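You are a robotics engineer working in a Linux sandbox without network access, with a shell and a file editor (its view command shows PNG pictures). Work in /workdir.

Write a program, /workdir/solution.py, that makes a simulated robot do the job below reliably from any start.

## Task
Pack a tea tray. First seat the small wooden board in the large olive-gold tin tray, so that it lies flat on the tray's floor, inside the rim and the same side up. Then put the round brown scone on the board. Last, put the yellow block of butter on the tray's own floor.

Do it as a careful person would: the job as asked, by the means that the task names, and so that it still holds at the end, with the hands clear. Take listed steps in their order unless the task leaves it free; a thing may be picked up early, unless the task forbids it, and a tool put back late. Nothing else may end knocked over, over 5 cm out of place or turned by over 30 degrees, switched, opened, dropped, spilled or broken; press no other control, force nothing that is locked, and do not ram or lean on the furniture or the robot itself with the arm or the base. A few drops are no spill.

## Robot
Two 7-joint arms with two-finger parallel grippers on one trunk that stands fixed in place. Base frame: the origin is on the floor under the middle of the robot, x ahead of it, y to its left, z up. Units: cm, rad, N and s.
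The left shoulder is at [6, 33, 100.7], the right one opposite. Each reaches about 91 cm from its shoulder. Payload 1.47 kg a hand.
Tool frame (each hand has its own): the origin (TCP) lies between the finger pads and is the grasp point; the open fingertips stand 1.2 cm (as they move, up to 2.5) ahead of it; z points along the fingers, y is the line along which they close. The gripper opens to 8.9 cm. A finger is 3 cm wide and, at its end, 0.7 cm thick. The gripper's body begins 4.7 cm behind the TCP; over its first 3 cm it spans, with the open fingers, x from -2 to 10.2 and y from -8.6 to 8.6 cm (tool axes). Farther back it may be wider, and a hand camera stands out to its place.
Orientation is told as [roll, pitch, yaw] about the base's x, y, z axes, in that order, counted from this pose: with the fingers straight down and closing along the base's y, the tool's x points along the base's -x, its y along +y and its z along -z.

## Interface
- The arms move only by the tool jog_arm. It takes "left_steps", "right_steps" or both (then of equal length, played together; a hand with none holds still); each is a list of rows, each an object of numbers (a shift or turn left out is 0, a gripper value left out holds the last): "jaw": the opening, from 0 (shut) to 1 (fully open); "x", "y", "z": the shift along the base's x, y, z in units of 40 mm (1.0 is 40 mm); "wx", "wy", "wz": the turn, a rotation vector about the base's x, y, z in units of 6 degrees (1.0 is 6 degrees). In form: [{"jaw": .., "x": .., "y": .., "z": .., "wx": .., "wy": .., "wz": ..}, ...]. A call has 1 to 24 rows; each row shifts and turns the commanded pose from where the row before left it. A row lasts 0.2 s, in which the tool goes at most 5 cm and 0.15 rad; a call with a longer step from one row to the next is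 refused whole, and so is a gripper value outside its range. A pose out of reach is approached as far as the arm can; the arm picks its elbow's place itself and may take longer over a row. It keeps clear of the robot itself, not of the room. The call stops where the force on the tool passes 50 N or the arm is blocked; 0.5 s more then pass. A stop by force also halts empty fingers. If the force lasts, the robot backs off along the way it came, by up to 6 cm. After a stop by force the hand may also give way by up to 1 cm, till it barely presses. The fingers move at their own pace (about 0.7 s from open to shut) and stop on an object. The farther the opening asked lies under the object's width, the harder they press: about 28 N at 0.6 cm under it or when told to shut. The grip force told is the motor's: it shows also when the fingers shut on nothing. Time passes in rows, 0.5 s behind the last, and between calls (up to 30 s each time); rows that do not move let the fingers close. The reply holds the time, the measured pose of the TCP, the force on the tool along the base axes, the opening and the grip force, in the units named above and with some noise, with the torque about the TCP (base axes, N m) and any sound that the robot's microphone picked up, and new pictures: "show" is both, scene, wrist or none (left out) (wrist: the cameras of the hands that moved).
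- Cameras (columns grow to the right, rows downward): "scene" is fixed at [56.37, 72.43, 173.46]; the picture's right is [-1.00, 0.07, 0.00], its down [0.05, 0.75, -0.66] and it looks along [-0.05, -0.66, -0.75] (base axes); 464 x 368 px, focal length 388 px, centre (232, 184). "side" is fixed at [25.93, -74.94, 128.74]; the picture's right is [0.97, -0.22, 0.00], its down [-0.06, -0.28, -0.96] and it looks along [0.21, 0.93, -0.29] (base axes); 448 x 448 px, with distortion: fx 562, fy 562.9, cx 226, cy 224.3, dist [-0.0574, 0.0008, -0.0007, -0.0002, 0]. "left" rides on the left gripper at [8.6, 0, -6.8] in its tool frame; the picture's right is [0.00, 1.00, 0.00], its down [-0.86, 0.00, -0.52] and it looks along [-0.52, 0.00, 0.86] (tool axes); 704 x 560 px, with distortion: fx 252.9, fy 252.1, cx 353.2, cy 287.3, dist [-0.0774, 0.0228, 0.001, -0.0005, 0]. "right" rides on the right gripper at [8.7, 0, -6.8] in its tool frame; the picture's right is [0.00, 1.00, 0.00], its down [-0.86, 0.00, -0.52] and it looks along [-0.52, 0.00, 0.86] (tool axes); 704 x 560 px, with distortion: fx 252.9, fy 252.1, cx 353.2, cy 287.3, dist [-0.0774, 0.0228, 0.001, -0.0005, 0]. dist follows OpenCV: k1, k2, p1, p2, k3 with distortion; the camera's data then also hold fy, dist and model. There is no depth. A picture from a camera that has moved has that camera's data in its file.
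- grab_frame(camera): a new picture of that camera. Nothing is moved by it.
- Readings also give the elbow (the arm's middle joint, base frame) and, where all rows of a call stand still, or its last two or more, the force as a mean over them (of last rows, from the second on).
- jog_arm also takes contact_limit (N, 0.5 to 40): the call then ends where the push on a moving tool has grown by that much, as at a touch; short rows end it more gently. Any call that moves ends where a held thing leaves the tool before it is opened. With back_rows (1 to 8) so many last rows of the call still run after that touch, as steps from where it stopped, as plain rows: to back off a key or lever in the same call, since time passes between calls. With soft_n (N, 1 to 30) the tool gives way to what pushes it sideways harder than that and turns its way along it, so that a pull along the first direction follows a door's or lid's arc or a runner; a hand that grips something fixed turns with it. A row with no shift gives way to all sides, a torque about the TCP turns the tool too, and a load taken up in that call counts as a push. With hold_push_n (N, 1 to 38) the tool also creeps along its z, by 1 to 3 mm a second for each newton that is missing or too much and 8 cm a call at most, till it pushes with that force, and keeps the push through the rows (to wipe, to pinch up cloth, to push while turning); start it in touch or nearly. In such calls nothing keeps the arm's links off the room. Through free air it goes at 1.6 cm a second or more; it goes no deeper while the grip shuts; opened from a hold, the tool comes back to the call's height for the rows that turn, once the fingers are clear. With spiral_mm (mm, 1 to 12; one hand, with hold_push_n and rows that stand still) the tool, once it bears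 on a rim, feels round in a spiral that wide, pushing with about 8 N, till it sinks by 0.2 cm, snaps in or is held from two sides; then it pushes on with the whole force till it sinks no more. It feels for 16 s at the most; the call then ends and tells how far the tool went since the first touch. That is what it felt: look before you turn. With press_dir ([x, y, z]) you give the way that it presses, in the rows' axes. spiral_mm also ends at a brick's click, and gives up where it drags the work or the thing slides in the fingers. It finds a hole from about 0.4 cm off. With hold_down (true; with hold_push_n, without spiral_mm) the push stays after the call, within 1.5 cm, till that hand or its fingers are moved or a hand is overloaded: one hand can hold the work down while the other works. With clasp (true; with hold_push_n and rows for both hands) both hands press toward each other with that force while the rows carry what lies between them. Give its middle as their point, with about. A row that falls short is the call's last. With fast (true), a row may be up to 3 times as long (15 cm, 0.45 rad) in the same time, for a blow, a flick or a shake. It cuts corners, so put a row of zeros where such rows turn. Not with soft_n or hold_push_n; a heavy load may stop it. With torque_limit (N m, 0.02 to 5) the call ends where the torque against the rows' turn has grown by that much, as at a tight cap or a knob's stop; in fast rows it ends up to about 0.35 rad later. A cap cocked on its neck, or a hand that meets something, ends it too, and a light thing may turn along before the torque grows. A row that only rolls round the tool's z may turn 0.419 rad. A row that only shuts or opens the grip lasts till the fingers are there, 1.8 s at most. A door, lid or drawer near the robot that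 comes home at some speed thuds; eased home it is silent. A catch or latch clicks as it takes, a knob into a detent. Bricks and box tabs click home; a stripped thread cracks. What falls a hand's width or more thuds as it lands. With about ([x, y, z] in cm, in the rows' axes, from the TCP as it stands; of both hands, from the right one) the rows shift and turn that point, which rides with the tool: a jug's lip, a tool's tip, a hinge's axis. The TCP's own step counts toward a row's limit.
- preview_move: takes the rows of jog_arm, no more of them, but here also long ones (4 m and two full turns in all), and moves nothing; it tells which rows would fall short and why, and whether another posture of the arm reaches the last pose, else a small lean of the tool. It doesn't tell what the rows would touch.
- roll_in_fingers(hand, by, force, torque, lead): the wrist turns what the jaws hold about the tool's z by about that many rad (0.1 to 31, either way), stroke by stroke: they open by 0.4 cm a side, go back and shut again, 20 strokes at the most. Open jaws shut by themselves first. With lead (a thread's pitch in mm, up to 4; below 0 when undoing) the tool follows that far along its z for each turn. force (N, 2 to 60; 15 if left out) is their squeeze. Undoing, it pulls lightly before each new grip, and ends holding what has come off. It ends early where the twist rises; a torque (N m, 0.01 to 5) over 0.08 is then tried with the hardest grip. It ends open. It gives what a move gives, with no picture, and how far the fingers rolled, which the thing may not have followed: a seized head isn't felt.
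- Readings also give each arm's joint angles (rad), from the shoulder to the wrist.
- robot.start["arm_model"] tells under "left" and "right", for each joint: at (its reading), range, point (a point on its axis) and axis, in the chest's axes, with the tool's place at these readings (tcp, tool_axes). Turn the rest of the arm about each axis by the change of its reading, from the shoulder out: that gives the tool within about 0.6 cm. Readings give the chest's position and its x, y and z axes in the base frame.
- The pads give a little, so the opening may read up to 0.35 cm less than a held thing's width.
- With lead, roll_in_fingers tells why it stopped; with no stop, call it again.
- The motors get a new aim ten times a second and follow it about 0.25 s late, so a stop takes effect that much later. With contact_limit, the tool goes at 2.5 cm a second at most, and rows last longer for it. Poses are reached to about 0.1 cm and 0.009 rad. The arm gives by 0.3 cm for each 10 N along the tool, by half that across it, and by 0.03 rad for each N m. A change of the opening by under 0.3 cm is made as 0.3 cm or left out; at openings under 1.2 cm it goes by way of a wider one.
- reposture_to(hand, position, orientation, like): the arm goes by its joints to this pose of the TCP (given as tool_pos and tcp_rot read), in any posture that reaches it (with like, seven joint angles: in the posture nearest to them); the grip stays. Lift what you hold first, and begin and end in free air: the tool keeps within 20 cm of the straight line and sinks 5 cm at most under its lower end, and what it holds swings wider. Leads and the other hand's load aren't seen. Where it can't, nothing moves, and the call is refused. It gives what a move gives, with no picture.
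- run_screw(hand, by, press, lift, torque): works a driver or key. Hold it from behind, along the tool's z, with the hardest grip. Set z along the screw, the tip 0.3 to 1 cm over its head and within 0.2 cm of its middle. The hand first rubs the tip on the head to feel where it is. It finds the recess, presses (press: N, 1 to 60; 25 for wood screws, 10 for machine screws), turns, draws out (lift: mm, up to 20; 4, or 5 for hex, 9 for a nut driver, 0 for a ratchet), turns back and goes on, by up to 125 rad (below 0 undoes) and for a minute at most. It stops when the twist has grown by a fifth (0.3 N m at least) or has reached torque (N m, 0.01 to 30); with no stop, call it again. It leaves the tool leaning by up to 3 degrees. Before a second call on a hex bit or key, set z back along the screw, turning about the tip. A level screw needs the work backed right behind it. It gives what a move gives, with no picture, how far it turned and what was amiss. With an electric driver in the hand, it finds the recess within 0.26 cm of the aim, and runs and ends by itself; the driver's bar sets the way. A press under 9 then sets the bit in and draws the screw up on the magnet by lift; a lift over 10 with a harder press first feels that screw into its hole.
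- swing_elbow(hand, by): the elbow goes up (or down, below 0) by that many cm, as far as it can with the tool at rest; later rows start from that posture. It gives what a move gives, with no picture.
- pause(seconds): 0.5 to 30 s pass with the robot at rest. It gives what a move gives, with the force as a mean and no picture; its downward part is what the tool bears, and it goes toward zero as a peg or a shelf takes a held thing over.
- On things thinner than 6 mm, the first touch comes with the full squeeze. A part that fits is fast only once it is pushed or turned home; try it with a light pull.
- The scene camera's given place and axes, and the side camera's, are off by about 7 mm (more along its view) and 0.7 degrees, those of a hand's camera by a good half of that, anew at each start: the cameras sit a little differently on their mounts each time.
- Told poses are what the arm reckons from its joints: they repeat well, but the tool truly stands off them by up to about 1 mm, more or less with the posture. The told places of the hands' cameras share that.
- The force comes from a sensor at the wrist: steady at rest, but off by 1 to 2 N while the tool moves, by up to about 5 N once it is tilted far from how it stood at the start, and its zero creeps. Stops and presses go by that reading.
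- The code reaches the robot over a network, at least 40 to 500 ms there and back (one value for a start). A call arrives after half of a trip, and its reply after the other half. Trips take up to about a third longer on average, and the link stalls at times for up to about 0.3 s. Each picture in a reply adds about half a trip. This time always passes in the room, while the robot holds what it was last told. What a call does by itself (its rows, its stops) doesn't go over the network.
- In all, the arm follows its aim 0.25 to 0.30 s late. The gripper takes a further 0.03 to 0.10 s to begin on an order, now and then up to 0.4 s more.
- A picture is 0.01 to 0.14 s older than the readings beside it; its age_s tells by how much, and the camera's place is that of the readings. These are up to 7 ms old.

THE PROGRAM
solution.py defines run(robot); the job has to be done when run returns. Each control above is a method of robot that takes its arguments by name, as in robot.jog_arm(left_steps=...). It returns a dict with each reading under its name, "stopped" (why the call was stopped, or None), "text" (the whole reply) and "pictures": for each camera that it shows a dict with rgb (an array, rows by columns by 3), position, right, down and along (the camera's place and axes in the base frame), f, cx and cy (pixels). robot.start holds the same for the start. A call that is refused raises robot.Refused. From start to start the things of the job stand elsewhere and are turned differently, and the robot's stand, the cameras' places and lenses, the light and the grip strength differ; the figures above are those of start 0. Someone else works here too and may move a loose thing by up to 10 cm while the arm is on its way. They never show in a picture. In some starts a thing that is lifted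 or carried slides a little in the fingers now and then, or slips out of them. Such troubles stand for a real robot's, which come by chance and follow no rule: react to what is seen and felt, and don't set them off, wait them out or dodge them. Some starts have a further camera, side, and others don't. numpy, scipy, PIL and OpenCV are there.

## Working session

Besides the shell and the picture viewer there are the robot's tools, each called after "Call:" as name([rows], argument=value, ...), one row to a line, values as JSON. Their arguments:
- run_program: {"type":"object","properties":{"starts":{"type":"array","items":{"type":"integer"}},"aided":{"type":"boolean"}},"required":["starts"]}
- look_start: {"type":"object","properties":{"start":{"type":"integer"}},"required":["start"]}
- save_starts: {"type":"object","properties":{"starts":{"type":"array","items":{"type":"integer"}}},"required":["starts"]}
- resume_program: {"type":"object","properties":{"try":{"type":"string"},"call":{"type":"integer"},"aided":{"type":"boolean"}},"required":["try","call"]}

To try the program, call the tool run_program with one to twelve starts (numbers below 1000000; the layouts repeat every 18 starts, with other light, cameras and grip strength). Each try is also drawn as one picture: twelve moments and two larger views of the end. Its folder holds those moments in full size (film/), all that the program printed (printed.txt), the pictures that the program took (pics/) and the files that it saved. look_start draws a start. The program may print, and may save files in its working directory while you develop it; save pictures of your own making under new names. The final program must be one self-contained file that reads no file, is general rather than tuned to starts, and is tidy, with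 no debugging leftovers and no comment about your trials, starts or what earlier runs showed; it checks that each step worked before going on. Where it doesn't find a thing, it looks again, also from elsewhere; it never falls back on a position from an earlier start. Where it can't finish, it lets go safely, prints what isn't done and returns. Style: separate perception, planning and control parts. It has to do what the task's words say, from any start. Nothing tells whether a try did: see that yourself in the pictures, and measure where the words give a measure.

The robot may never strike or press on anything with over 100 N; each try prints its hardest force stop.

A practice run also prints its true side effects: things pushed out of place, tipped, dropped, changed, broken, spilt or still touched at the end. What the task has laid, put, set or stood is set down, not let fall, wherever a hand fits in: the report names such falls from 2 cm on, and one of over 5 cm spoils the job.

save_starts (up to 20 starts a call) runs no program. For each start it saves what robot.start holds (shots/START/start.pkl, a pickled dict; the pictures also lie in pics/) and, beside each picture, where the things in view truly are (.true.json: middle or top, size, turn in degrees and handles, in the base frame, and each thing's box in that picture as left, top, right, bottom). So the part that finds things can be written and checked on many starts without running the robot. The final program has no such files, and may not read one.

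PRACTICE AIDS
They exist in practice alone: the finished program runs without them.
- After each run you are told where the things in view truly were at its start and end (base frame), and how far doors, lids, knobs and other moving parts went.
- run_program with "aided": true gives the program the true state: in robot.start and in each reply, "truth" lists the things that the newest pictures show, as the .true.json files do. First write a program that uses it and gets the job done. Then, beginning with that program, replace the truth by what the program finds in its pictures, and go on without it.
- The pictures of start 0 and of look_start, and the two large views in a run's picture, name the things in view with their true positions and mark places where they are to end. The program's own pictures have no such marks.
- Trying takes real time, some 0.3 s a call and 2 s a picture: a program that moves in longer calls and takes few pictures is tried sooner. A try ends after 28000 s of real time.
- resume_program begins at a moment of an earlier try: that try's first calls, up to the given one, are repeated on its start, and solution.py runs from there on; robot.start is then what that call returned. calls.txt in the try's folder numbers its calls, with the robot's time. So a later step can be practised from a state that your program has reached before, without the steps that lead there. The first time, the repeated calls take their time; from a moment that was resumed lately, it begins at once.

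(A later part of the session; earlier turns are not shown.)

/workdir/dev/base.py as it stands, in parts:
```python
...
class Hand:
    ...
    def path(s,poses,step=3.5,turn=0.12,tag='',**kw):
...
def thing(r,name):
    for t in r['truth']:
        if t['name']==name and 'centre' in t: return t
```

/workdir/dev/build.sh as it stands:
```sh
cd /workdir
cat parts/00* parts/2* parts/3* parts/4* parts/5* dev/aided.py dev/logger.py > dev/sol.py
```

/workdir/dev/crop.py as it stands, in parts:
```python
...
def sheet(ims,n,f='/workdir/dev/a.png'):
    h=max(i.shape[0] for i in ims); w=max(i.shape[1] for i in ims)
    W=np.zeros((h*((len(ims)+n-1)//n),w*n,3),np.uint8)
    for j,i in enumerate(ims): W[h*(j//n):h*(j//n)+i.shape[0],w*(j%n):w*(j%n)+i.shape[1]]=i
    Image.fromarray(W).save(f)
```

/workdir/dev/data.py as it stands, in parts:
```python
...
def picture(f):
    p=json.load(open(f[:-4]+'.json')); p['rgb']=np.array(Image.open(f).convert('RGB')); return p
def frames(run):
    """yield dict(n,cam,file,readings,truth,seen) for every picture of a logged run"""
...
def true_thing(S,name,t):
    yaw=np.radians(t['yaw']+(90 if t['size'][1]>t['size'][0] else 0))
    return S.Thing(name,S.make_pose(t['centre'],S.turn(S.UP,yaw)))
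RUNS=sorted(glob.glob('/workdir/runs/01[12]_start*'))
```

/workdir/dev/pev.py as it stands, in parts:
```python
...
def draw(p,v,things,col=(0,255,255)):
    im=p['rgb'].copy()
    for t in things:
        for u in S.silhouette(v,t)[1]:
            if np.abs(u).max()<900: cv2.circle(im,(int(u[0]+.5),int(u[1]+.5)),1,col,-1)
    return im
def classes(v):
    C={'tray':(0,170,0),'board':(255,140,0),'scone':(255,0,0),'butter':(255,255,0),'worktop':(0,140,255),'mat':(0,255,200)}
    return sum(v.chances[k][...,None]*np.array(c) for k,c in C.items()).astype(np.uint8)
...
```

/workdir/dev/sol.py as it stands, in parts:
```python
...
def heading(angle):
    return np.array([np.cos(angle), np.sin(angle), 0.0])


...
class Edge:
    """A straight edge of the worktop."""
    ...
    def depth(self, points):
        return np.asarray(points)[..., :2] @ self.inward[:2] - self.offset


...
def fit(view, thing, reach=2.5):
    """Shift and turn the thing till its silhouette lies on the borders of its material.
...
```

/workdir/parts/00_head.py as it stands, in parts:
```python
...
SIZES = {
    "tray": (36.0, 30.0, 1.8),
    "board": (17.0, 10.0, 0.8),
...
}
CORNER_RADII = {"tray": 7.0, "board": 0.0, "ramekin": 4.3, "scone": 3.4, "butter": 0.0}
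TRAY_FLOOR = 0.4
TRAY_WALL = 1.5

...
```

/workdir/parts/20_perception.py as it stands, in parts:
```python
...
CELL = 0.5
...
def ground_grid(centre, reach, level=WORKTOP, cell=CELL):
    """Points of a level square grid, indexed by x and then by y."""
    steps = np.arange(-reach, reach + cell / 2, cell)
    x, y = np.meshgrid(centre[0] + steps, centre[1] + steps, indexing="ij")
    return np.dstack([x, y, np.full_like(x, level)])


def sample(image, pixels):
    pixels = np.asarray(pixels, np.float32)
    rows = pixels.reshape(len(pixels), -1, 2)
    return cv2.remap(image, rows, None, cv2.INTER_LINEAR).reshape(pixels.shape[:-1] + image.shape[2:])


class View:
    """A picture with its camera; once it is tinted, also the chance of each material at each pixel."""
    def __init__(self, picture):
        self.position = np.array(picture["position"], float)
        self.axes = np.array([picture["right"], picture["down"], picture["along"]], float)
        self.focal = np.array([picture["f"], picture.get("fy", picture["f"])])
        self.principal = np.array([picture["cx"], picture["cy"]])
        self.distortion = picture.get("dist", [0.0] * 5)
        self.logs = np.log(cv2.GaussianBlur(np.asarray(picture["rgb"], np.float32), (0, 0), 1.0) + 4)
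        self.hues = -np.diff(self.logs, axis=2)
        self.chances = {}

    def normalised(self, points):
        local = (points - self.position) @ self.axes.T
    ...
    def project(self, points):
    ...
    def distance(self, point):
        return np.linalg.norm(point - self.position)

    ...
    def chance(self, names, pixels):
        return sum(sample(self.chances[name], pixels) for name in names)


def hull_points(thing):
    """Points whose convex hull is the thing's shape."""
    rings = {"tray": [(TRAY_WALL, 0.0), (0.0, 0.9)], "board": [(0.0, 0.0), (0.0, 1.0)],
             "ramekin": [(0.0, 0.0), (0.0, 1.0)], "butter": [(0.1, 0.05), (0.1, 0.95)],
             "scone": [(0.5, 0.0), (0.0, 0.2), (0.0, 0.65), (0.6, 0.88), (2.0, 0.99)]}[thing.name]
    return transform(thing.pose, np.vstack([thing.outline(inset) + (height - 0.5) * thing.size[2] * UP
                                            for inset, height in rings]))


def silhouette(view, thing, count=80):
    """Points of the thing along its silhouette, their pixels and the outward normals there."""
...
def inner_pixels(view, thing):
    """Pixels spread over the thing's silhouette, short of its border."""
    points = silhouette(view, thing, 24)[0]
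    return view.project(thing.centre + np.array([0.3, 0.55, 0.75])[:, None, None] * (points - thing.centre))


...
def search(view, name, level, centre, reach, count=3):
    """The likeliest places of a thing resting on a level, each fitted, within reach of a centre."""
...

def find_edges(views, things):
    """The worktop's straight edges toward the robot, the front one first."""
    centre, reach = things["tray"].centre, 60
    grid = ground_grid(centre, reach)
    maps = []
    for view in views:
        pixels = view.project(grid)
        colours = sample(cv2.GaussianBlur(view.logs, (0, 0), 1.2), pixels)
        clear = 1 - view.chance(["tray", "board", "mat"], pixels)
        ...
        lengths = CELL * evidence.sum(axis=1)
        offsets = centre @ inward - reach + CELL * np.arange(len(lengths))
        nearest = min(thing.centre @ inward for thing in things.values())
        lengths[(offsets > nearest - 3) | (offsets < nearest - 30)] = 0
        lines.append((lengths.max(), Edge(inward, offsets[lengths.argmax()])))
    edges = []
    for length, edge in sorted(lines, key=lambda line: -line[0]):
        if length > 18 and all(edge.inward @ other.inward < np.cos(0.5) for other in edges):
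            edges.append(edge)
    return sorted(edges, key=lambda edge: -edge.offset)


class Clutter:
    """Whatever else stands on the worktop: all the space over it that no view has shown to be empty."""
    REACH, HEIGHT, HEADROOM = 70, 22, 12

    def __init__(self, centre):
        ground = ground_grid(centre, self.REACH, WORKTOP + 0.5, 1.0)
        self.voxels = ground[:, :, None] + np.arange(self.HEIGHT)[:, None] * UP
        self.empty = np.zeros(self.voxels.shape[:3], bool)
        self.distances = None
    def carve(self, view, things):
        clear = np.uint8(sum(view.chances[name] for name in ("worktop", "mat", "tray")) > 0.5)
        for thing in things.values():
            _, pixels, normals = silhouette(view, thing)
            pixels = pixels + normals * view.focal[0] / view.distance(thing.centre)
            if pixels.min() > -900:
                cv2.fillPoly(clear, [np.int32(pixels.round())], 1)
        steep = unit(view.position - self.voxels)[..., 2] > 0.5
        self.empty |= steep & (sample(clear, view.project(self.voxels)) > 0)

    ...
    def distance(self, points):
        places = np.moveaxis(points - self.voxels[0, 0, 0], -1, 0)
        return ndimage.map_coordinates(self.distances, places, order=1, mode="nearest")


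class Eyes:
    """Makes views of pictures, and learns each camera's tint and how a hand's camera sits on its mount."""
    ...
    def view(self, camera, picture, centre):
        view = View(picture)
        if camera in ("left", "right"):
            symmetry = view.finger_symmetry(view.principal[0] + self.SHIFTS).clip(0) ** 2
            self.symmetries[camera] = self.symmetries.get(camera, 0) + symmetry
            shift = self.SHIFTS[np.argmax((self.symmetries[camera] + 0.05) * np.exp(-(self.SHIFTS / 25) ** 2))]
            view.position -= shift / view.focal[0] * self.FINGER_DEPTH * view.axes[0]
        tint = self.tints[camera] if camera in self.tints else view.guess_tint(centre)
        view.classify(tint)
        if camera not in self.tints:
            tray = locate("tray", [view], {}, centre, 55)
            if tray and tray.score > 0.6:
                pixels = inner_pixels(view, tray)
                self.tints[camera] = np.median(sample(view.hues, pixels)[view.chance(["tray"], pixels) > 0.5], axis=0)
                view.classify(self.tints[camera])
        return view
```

View /workdir/dev/a.png

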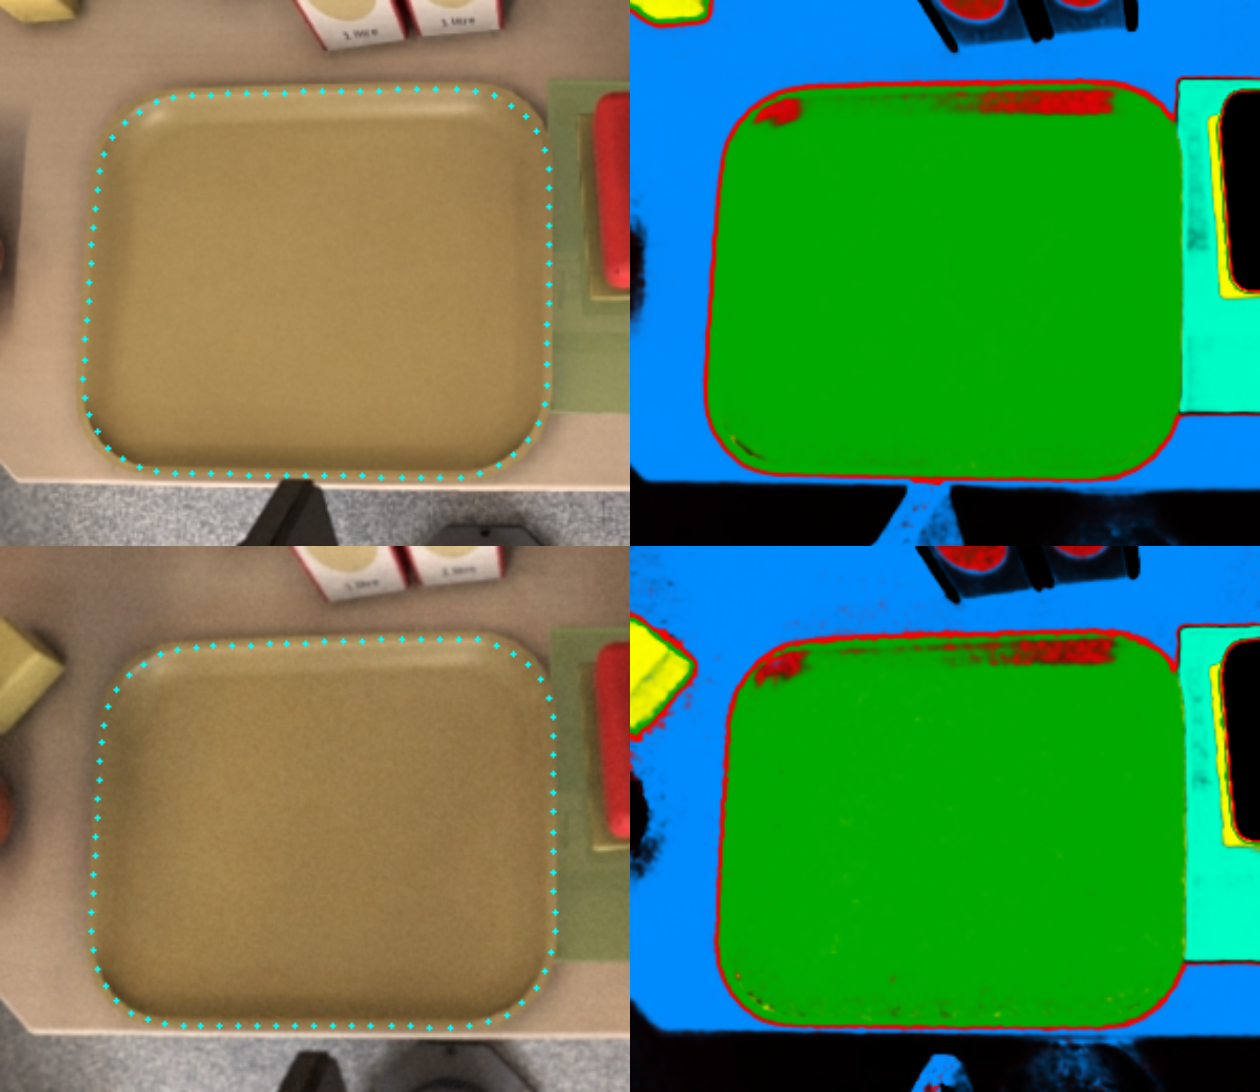

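```bash
cd /workdir; sed -i 's/"tray": (36.0, 30.0, 1.8)/"tray": (37.0, 31.0, 1.8)/; s/"tray": 7.0/"tray": 7.3/; s/^TRAY_WALL = 1.5/TRAY_WALL = 2.0/' parts/00_head.py; sed -i 's/\[(TRAY_WALL, 0.0), (0.0, 0.9)\]/[(TRAY_WALL, 0.0), (0.0, 0.95)]/' parts/20_perception.py; sh dev/build.sh; (python3 dev/pev2.py | grep -E '^tray' > /tmp/after.txt &); python3 dev/pev3.py; sleep 45; cat /tmp/after.txt
```

```text
10 3 [-0.1  0.2 -0.2] | tra 1.00 0.2 z0.0 | boa 0.96 0.1 z0.0 | sco 0.93 0.6 z0.0 | but 0.97 0.2 z0.0 | -0.3 18.3 | 31.7 49.1 | -43.3 8.5
12 3 [-1.1  0.9  0.4] | tra 1.00 0.5 z0.0 | boa 0.95 0.3 z0.0 | sco 0.95 0.5 z0.0 | but 0.87 0.4 z0.0 | 0.5 19.1 | 29.5 50.6 | -37.5 10.1
11 4 [-0.7  0.2  0.5] | tra 0.94 1.1 z0.0 | boa 0.99 0.8 z0.0 | sco 0.79 0.5 z0.0 | but - | -0.0 17.7 | -43.0 8.0
13 2 [-0.7 -0.2  0.4] | tra 0.99 0.5 z0.0 | boa 0.96 0.4 z0.0 | sco 0.87 0.6 z0.0 | but 0.60 0.5 z0.0 | -0.0 17.5 | -30.0 6.3 | 29.0 45.8
14 3 [-1.9  0.4  0.4] | tra 1.00 0.2 z0.0 | boa 0.96 0.5 z0.0 | sco 0.93 0.3 z0.0 | but 0.96 0.5 z0.0 | -0.0 18.5 | 30.0 45.1 | -45.0 8.1
15 3 [-0.2  0.6 -1. ] | tra 1.00 0.2 z0.0 | boa 0.96 0.2 z0.0 | sco 0.96 0.2 z0.0 | but 0.86 0.4 z0.0 | 0.4 18.9 | -29.6 6.5 | 32.4 64.0
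16 4 [0.  0.6 0.1] | tra 0.96 0.4 z0.0 | boa 0.95 0.5 z0.0 | sco 0.90 0.0 z0.0 | but 0.92 0.7 z0.0 | 0.3 18.5 | -30.7 6.0 | 29.3 51.6
17 3 [ 0.5 -0.6 -0.9] | tra 1.00 0.3 z0.0 | boa 0.91 0.3 z0.0 | sco 0.75 0.7 z0.0 | but 0.75 0.4 z0.0 | -1.8 16.5 | 27.2 51.5 | -37.8 7.4
18 3 [ 0.1 -0.1  0.8] | tra 0.99 0.1 z0.0 | boa 0.95 0.4 z0.0 | sco 0.98 0.3 z0.0 | but 0.83 0.1 z0.0 | -0.9 17.3 | -46.9 8.8
19 4 [-0.4  0.2 -0.2] | tra 1.00 0.6 z0.0 | boa 0.96 0.5 z0.0 | sco 0.91 0.2 z0.0 | but 0.95 0.6 z0.0 | -0.5 17.8 | -30.5 5.9 | 28.5 46.4
20 4 [-0.1  0.   0.3] | tra 0.95 0.6 z0.0 | boa 0.94 0.2 z0.0 | sco 0.87 0.4 z0.0 | but 0.58 0.5 z0.0 | 0.4 19.2 | -30.6 5.7 | 29.4 52.1
21 4 [ 0.5 -0.1 -0.1] | tra 0.97 0.3 z0.0 | boa 0.93 0.7 z0.0 | sco 0.92 0.3 z0.0 | but 0.89 0.7 z0.0 | 0.1 18.6 | -31.9 4.5
22 3 [-0.  -0.1 -0.9] | tra 1.00 0.2 z0.0 | boa 0.96 0.3 z0.0 | sco 0.97 0.4 z0.0 | but 0.97 0.4 z0.0 | -0.1 18.2 | 28.9 46.0 | -45.1 8.4
23 3 [ 1.4 -1.4  0. ] | tra 1.00 0.7 z0.0 | boa 0.96 0.5 z0.0 | sco 1.00 0.2 z0.0 | but 0.98 0.8 z0.0 | -0.5 17.6 | -30.5 4.9 | 29.5 43.4
0.6637043952941895 0.6420273780822754 0.9081325531005859 0.16478753089904785
tray after 60 ok 42 score p5,50 [-1.    0.91] xy err p50,95,max [0.45 0.89 0.91] lat [0.33 0.77] yaw [0.2  0.89]
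tray aside 43 ok 15 score p5,50 [0.01 0.2 ] xy err p50,95,max [0.49 0.8  0.85] lat [0.17 0.58] yaw [0.24 0.7 ]
tray far 78 ok 75 score p5,50 [0.5  0.85] xy err p50,95,max [0.58 1.04 1.14] lat [0.33 0.96] yaw [0.23 1.45]
tray overview 28 ok 28 score p5,50 [0.93 0.97] xy err p50,95,max [0.48 0.99 1.03] lat [0.36 0.81] yaw [0.19 0.89]
tray ready 11 ok 2 score p5,50 [0.  0.2] xy err p50,95,max [0.48 0.48 0.48] lat [0.41 0.47] yaw [0.23 0.41]
tray scene 75 ok 68 score p5,50 [0.36 0.68] xy err p50,95,max [1.64 2.85 3.22] lat [0.69 2.12] yaw [0.34 1.46]
```

```bash
cd /workdir; cat > dev/dbg.py <<'E'
import sys; sys.path[:0]=['/workdir/dev']
from pev import *
ims=[]
for run in [r for r in RUNS if r[-2:] in ('12','15','20')]:
    eyes=S.Eyes(); F=list(frames(run))
    O=[f for f in F if f['n']>0 and f['cam']!='scene'][:2]; T={n:true_thing(S,n,t) for n,t in O[1]['truth'].items()}
    c=T['tray'].centre
    V=[eyes.view(f['cam'],picture(f['file']),c) for f in O]
    E=S.find_edges(V,T)
    g=S.ground_grid(c,60)
    for v,f in zip(V,O):
        px=v.project(g); im=S.sample(picture(f['file'])['rgb'],px); cl=S.sample(classes(v),px)
        for e in E: im[np.abs(e.depth(g))<0.3]=(255,0,255)
        for x in (im,cl): ims.append(cv2.resize(x[::-1,::-1],None,fx=1.35,fy=1.35))
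sheet(ims,4)
E
python3 dev/dbg.py
```

```text
(no output)
```

View /workdir/dev/a.png

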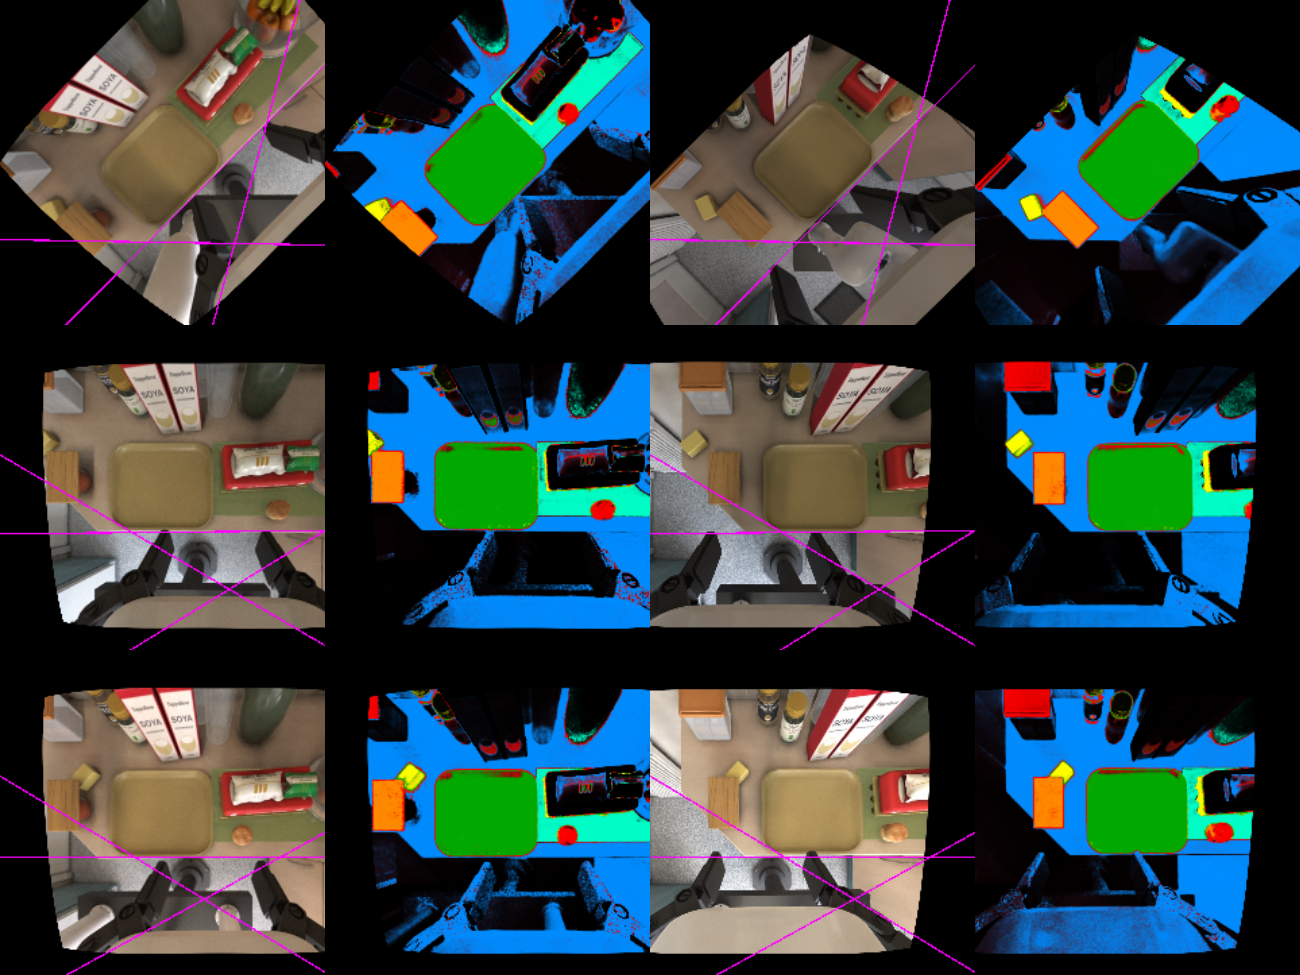

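```bash
cd /workdir; python3 - <<'E'
s=open('parts/20_perception.py').read()
a=s.index('def find_edges'); b=s.index('class Clutter')
s=s[:a]+'''def longest_edge(maps, centre, things, allowed):
    """The line along which the worktop ends for the longest stretch of allowed ground, and that stretch."""
    reach, lines = CELL * (len(allowed) // 2), []
    for angle in np.arctan2(centre[1], centre[0]) + np.radians(np.arange(-70, 70.1, 1)):
        inward, upright = heading(angle), cv2.getRotationMatrix2D((reach / CELL,) * 2, -np.degrees(angle), 1)
        evidence = 0
        for layers in maps:
            colours, worktop, bare = (cv2.warpAffine(layer, upright, allowed.shape) for layer in layers)
            change = np.abs(colours - np.roll(colours, -2, axis=0)).max(axis=2)
            evidence = np.maximum(evidence, np.clip(change / 0.05 - 0.8, 0, 1) * np.roll(bare, 2, axis=0)
                                  * np.roll(worktop, -2, axis=0) * np.roll(worktop, -4, axis=0))
        lengths = CELL * (evidence * cv2.warpAffine(allowed, upright, allowed.shape)).sum(axis=1)
        lengths = ndimage.uniform_filter1d(lengths, 3)
        offsets = centre @ inward - reach + CELL * (np.arange(len(lengths)) + 1)
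        nearest = min(thing.centre @ inward for thing in things.values())
        lengths[(offsets > nearest - 3) | (offsets < nearest - 30)] = 0
        lines.append((Edge(inward, offsets[lengths.argmax()]), lengths.max()))
    return max(lines, key=lambda line: line[1])


def find_edges(views, things):
    """The worktop's straight edges toward the robot: the front one and, if there is one, a cut-off corner."""
    centre = things["tray"].centre
    grid, maps = ground_grid(centre, 60), []
    for view in views:
        pixels = view.project(grid)
        colours = sample(cv2.GaussianBlur(view.logs, (0, 0), 1.2), pixels)
        bare = (1 - view.chance(["tray", "board", "mat"], pixels)) * (colours[..., 0] > 1)
        maps.append((colours, view.chance(["worktop"], pixels), bare))
    edges, allowed = [], np.ones(grid.shape[:2], np.float32)
    for least_length in (25, 12):
        edge, length = longest_edge(maps, centre, things, allowed)
        if length < least_length:
            break
        edges.append(edge)
        allowed = allowed * (edge.depth(grid) > 2.5)
    return edges


'''+s[b:]
open('parts/20_perception.py','w').write(s)
E
sh dev/build.sh; sed -i 's/^        edges.append(edge)$/        edges.append(edge); print(round(length),end=" ")/' dev/sol.py; python3 dev/pev3.py | sed 's/| tra.*| but/but/'
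```

```text
51 19 10 3 [-0.1  0.2 -0.2] but 0.97 0.2 z0.0 | -0.3 17.8 | -45.3 8.2
50 17 12 3 [-1.1  0.9  0.4] but 0.87 0.4 z0.0 | 0.5 18.6 | -46.5 7.8
45 21 11 4 [-0.7  0.2  0.5] but - | -0.0 17.2 | -46.0 7.4
48 18 13 2 [-0.7 -0.2  0.4] but 0.60 0.5 z0.0 | -0.0 17.5 | -46.0 7.7
54 18 14 3 [-1.9  0.4  0.4] but 0.96 0.5 z0.0 | -0.0 18.0 | -46.0 7.7
52 18 15 3 [-0.2  0.6 -1. ] but 0.86 0.4 z0.0 | -0.6 17.3 | -44.6 8.1
50 18 16 4 [0.  0.6 0.1] but 0.92 0.7 z0.0 | -0.7 17.5 | -45.7 8.4
41 17 17 3 [ 0.5 -0.6 -0.9] but 0.75 0.4 z0.0 | -1.8 16.0 | -45.8 7.8
40 17 18 3 [ 0.1 -0.1  0.8] but 0.83 0.1 z0.0 | -0.9 16.8 | -44.9 8.0
54 18 19 4 [-0.4  0.2 -0.2] but 0.95 0.6 z0.0 | -0.5 17.3 | -45.5 7.7
50 20 20 4 [-0.1  0.   0.3] but 0.58 0.5 z0.0 | 0.4 18.7 | -44.6 8.2
45 17 21 4 [ 0.5 -0.1 -0.1] but 0.89 0.7 z0.0 | -0.9 17.1 | -44.9 7.6
49 17 22 3 [-0.  -0.1 -0.9] but 0.97 0.4 z0.0 | -1.1 17.2 | -45.1 8.4
51 18 23 3 [ 1.4 -1.4  0. ] but 0.98 0.8 z0.0 | -0.5 17.6 | -43.5 7.6
0.8123924732208252 0.7819561958312988 2.2012269496917725 0.16533732414245605
```

View /workdir/dev/a.png

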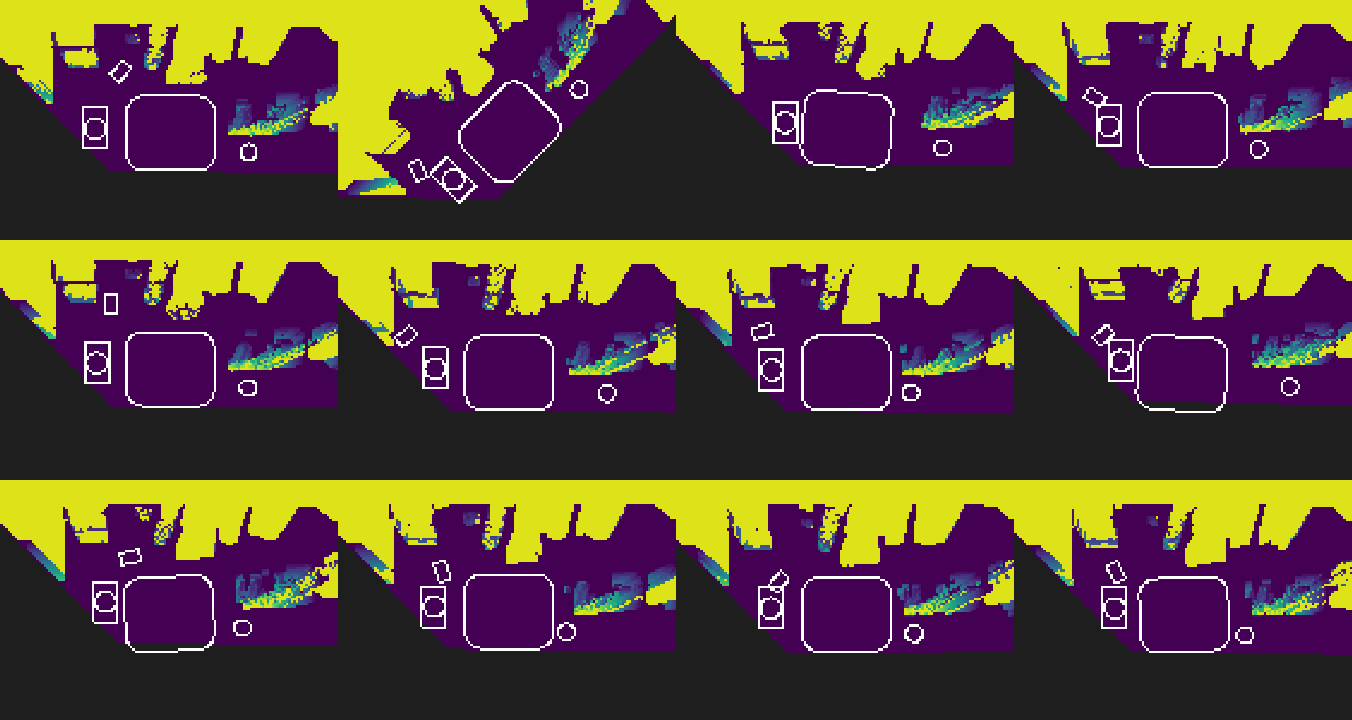

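```bash
cd /workdir; sed -i 's/CELL \* (np.arange(len(lengths)) + 1)/CELL * (np.arange(len(lengths)) - 1)/' parts/20_perception.py; sh dev/build.sh; cat > dev/dbg.py <<'E'
import sys; sys.path[:0]=['/workdir/dev']
from pev import *
from scipy import ndimage
ims=[]
def clear(v,c):
    g=v.logs[...,1]
    px=v.project(S.ground_grid(c,30)); w=v.chance(['worktop'],px)>.5
    lvl=np.median(S.sample(g,px)[w])
    gs=cv2.GaussianBlur(g,(0,0),1.0)
    rough=cv2.morphologyEx(gs,cv2.MORPH_GRADIENT,np.ones((3,3)))
    m=(v.chances['worktop']>.5)&(rough<0.045)
    return lvl,rough,m
for run in [r for r in RUNS if r[-2:] in ('16','20')]:
    eyes=S.Eyes(); F=list(frames(run))
    O=[f for f in F if f['n']>0 and f['cam']!='scene'][:2]; T={n:true_thing(S,n,t) for n,t in O[1]['truth'].items()}
    c=T['tray'].centre
    V=[eyes.view(f['cam'],picture(f['file']),c) for f in O]
    for v,f in zip(V,O):
        p=picture(f['file'])['rgb']; lvl,rough,m=clear(v,c)
        d=v.logs[...,1]-lvl
        im=cv2.applyColorMap(np.uint8(np.clip(d*200+128,0,255)),cv2.COLORMAP_JET)[...,::-1]*m[...,None]
        ims+=[p[:340,20:680],im[:340,20:680]]
sheet(ims,2)
E
python3 dev/dbg.py
```

```text
(no output)
```

View /workdir/dev/a.png

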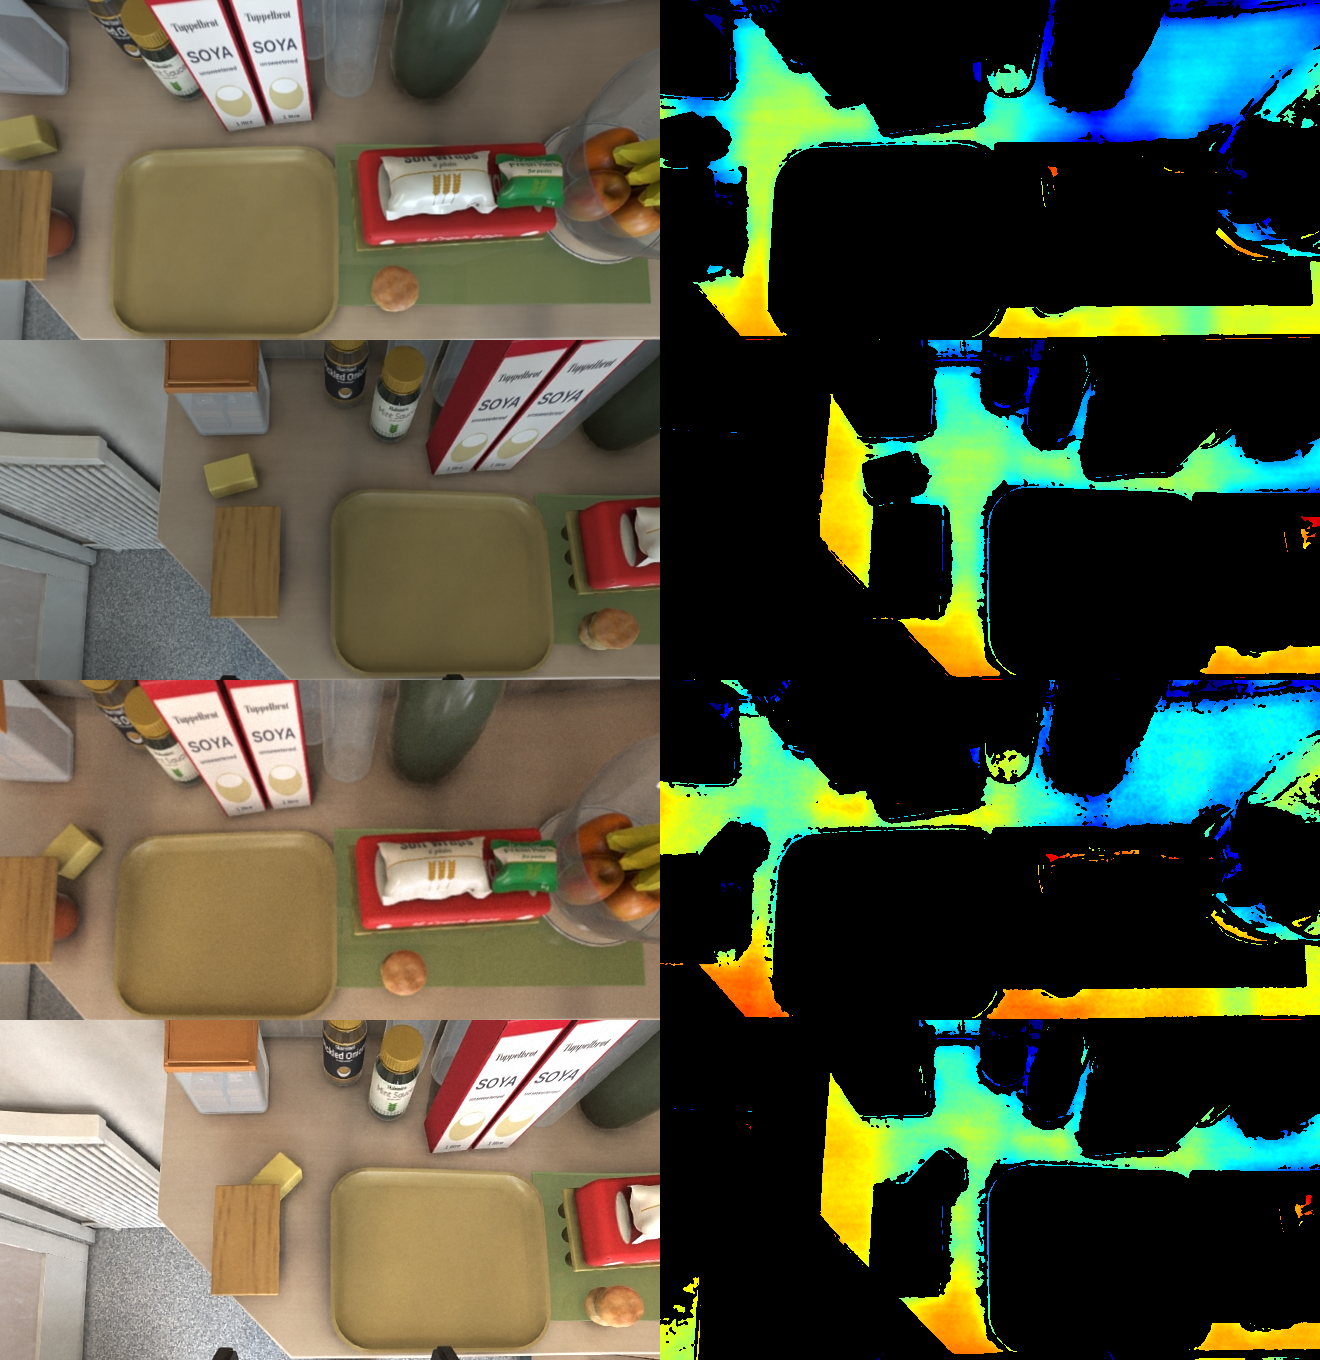

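```bash
cd /workdir; python3 - <<'E'
s=open('parts/20_perception.py').read()
old=s[s.index('        clear = np.uint8(sum(view'):s.index('        steep = unit')]
new='''        smooth = cv2.morphologyEx(view.logs[..., 1], cv2.MORPH_GRADIENT, np.ones((3, 3))) < 0.12
        clear = np.uint8(smooth & (sum(view.chances[name] for name in ("worktop", "mat", "tray")) > 0.5))
        clear[view.free_rows:] = 0
        clear = cv2.morphologyEx(clear, cv2.MORPH_OPEN, np.ones((7, 7)))
        for thing in things.values():
            _, pixels, normals = silhouette(view, thing)
            pixels = pixels + normals * view.focal[0] / view.distance(thing.centre)
            if pixels.min() > -900:
                cv2.fillPoly(clear, [np.int32(pixels.round())], 1)
        clear = cv2.morphologyEx(clear, cv2.MORPH_CLOSE, np.ones((9, 9)))
'''
s=s.replace(old,new)
s=s.replace('''        self.chances = {}

    def normalised''','''        self.free_rows = len(self.logs)
        self.chances = {}

    def normalised''')
s=s.replace('''            view.position -= shift''','''            view.free_rows = int(0.6 * len(view.logs))
            view.position -= shift''')
open('parts/20_perception.py','w').write(s)
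E
sh dev/build.sh; python3 dev/pev3.py | sed 's/.*| but/but/' | cut -d'|' -f2- | tr '\n' ';'
```

```text
 -0.3 18.8 | -45.3 9.2; 0.5 19.6 | -46.5 8.8; -0.0 18.2 | -46.0 8.4; -0.0 18.5 | -46.0 8.7; -0.0 19.0 | -46.0 8.7; -0.6 18.3 | -44.6 9.1; -0.7 18.5 | -45.7 9.4; -1.8 17.0 | -45.8 8.8; -0.9 17.8 | -44.9 9.0; -0.5 18.3 | -45.5 8.7; 0.4 19.7 | -44.6 9.2; -0.9 18.1 | -44.9 8.6; -1.1 18.2 | -45.1 9.4; -0.5 18.6 | -43.5 8.6;0.7001497745513916 0.6736669540405273 1.8699920177459717 0.15151238441467285;
```

View /workdir/dev/a.png

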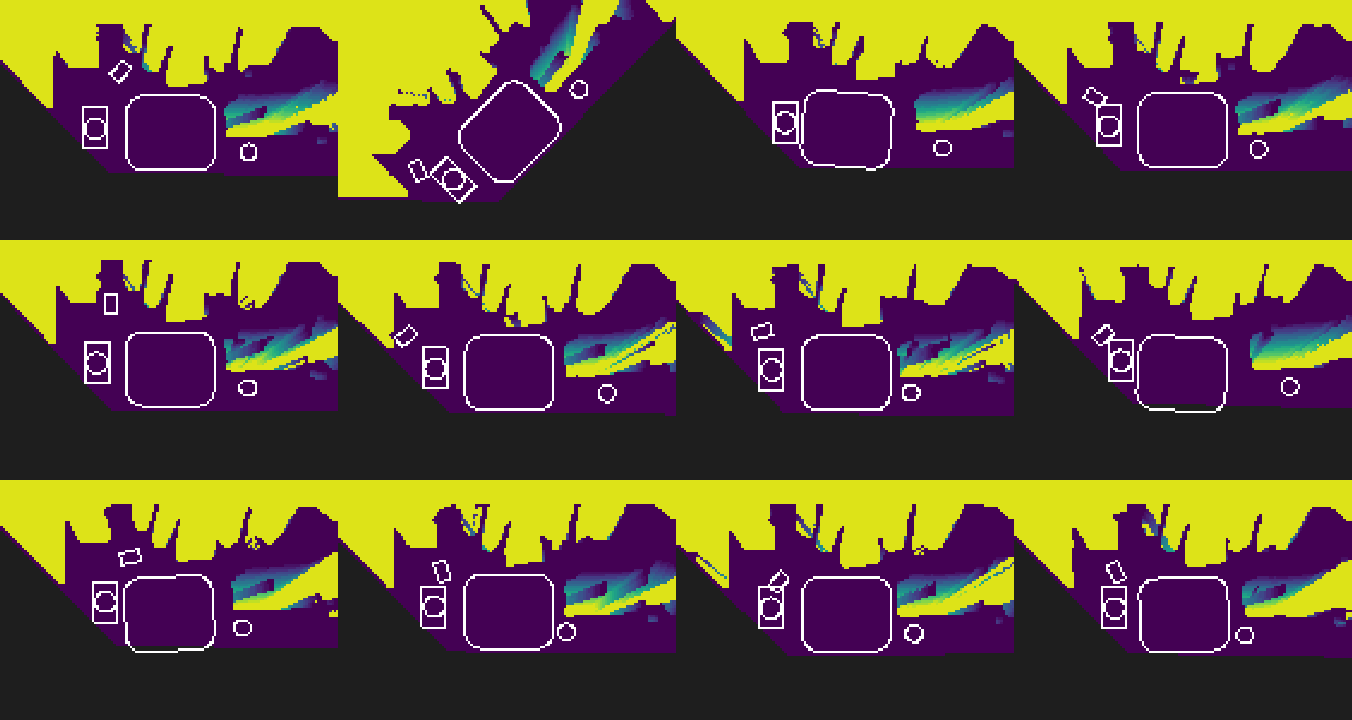

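```bash
cd /workdir; cat > dev/dbg.py <<'E'
import sys; sys.path[:0]=['/workdir/dev']
from pev import *
ims=[]
def cut(im,u,r):
    P=cv2.copyMakeBorder(im,r,r,r,r,0); return cv2.resize(P[u[1]:u[1]+2*r,u[0]:u[0]+2*r],(220,220))
k=0
for run in RUNS:
    eyes=S.Eyes(); F=[f for f in frames(run) if f['n']>0 and f['cam']!='scene']
    for i,f in enumerate(F):
        T={n:true_thing(S,n,t) for n,t in f['truth'].items()}
        p=picture(f['file']); v=S.View(p)
        n='butter' if run[-2:]=='11' and i in (1,2) else 'scone'
        t=T[n]; d=v.distance(t.centre); u=v.project(t.centre).astype(int)
        if i>1 and n=='scone' and (d>22 or abs(u[0]-353)>70 or k>=16): continue
        v=eyes.view(f['cam'],p,T['tray'].centre)
        if i<2 and n=='scone': continue
        r=S.fit(v,t,1.5) if n=='scone' else max(S.search(v,n,91,t.centre,14),key=lambda t:t.score)
        if n=='scone' and r.score>0.6: continue
        k+=n=='scone'
        print(run[-2:],n,f'{d:.0f} {r.score:.2f}',(r.centre-t.centre).round(1),'own %.2f'%v.chance([n],S.inner_pixels(v,t)).mean())
        R=int(253/d*6.5)
        ims+=[cut(draw(p,v,[r]),u,R),cut(classes(v),u,R)]
sheet(ims,6)
E
python3 dev/dbg.py
```

```text
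10 scone 16 0.42 [0.1 0.  0. ] own 0.71
10 scone 12 -0.10 [-0.1 -0.3  0. ] own 0.54
10 scone 12 0.03 [ 0.6 -0.3  0. ] own 0.59
10 scone 12 -0.15 [ 0.8 -0.2  0. ] own 0.54
10 scone 20 0.49 [-0.2 -0.1  0. ] own 0.76
12 scone 12 0.39 [-0.1  0.1  0. ] own 0.72
12 scone 16 0.55 [ 0.  -0.5  0. ] own 0.82
12 scone 22 -0.32 [ 0.2 -1.1  0. ] own 0.05
11 butter 46 0.37 [ 1.  -0.1  0. ] own 0.08
11 butter 33 0.30 [ 0.8 -0.2  0. ] own 0.24
11 scone 11 -0.04 [-0.2  0.2  0. ] own 0.67
11 scone 11 0.10 [0.5 0.  0. ] own 0.54
13 scone 12 0.53 [-0.5  0.   0. ] own 0.80
13 scone 12 0.22 [-0.1 -0.1  0. ] own 0.60
14 scone 12 0.32 [-0.2 -0.1  0. ] own 0.77
15 scone 11 0.60 [-0.2  0.   0. ] own 0.84
15 scone 12 0.34 [ 0.1 -0.1  0. ] own 0.78
16 scone 16 0.40 [ 0.2 -0.2  0. ] own 0.87
```

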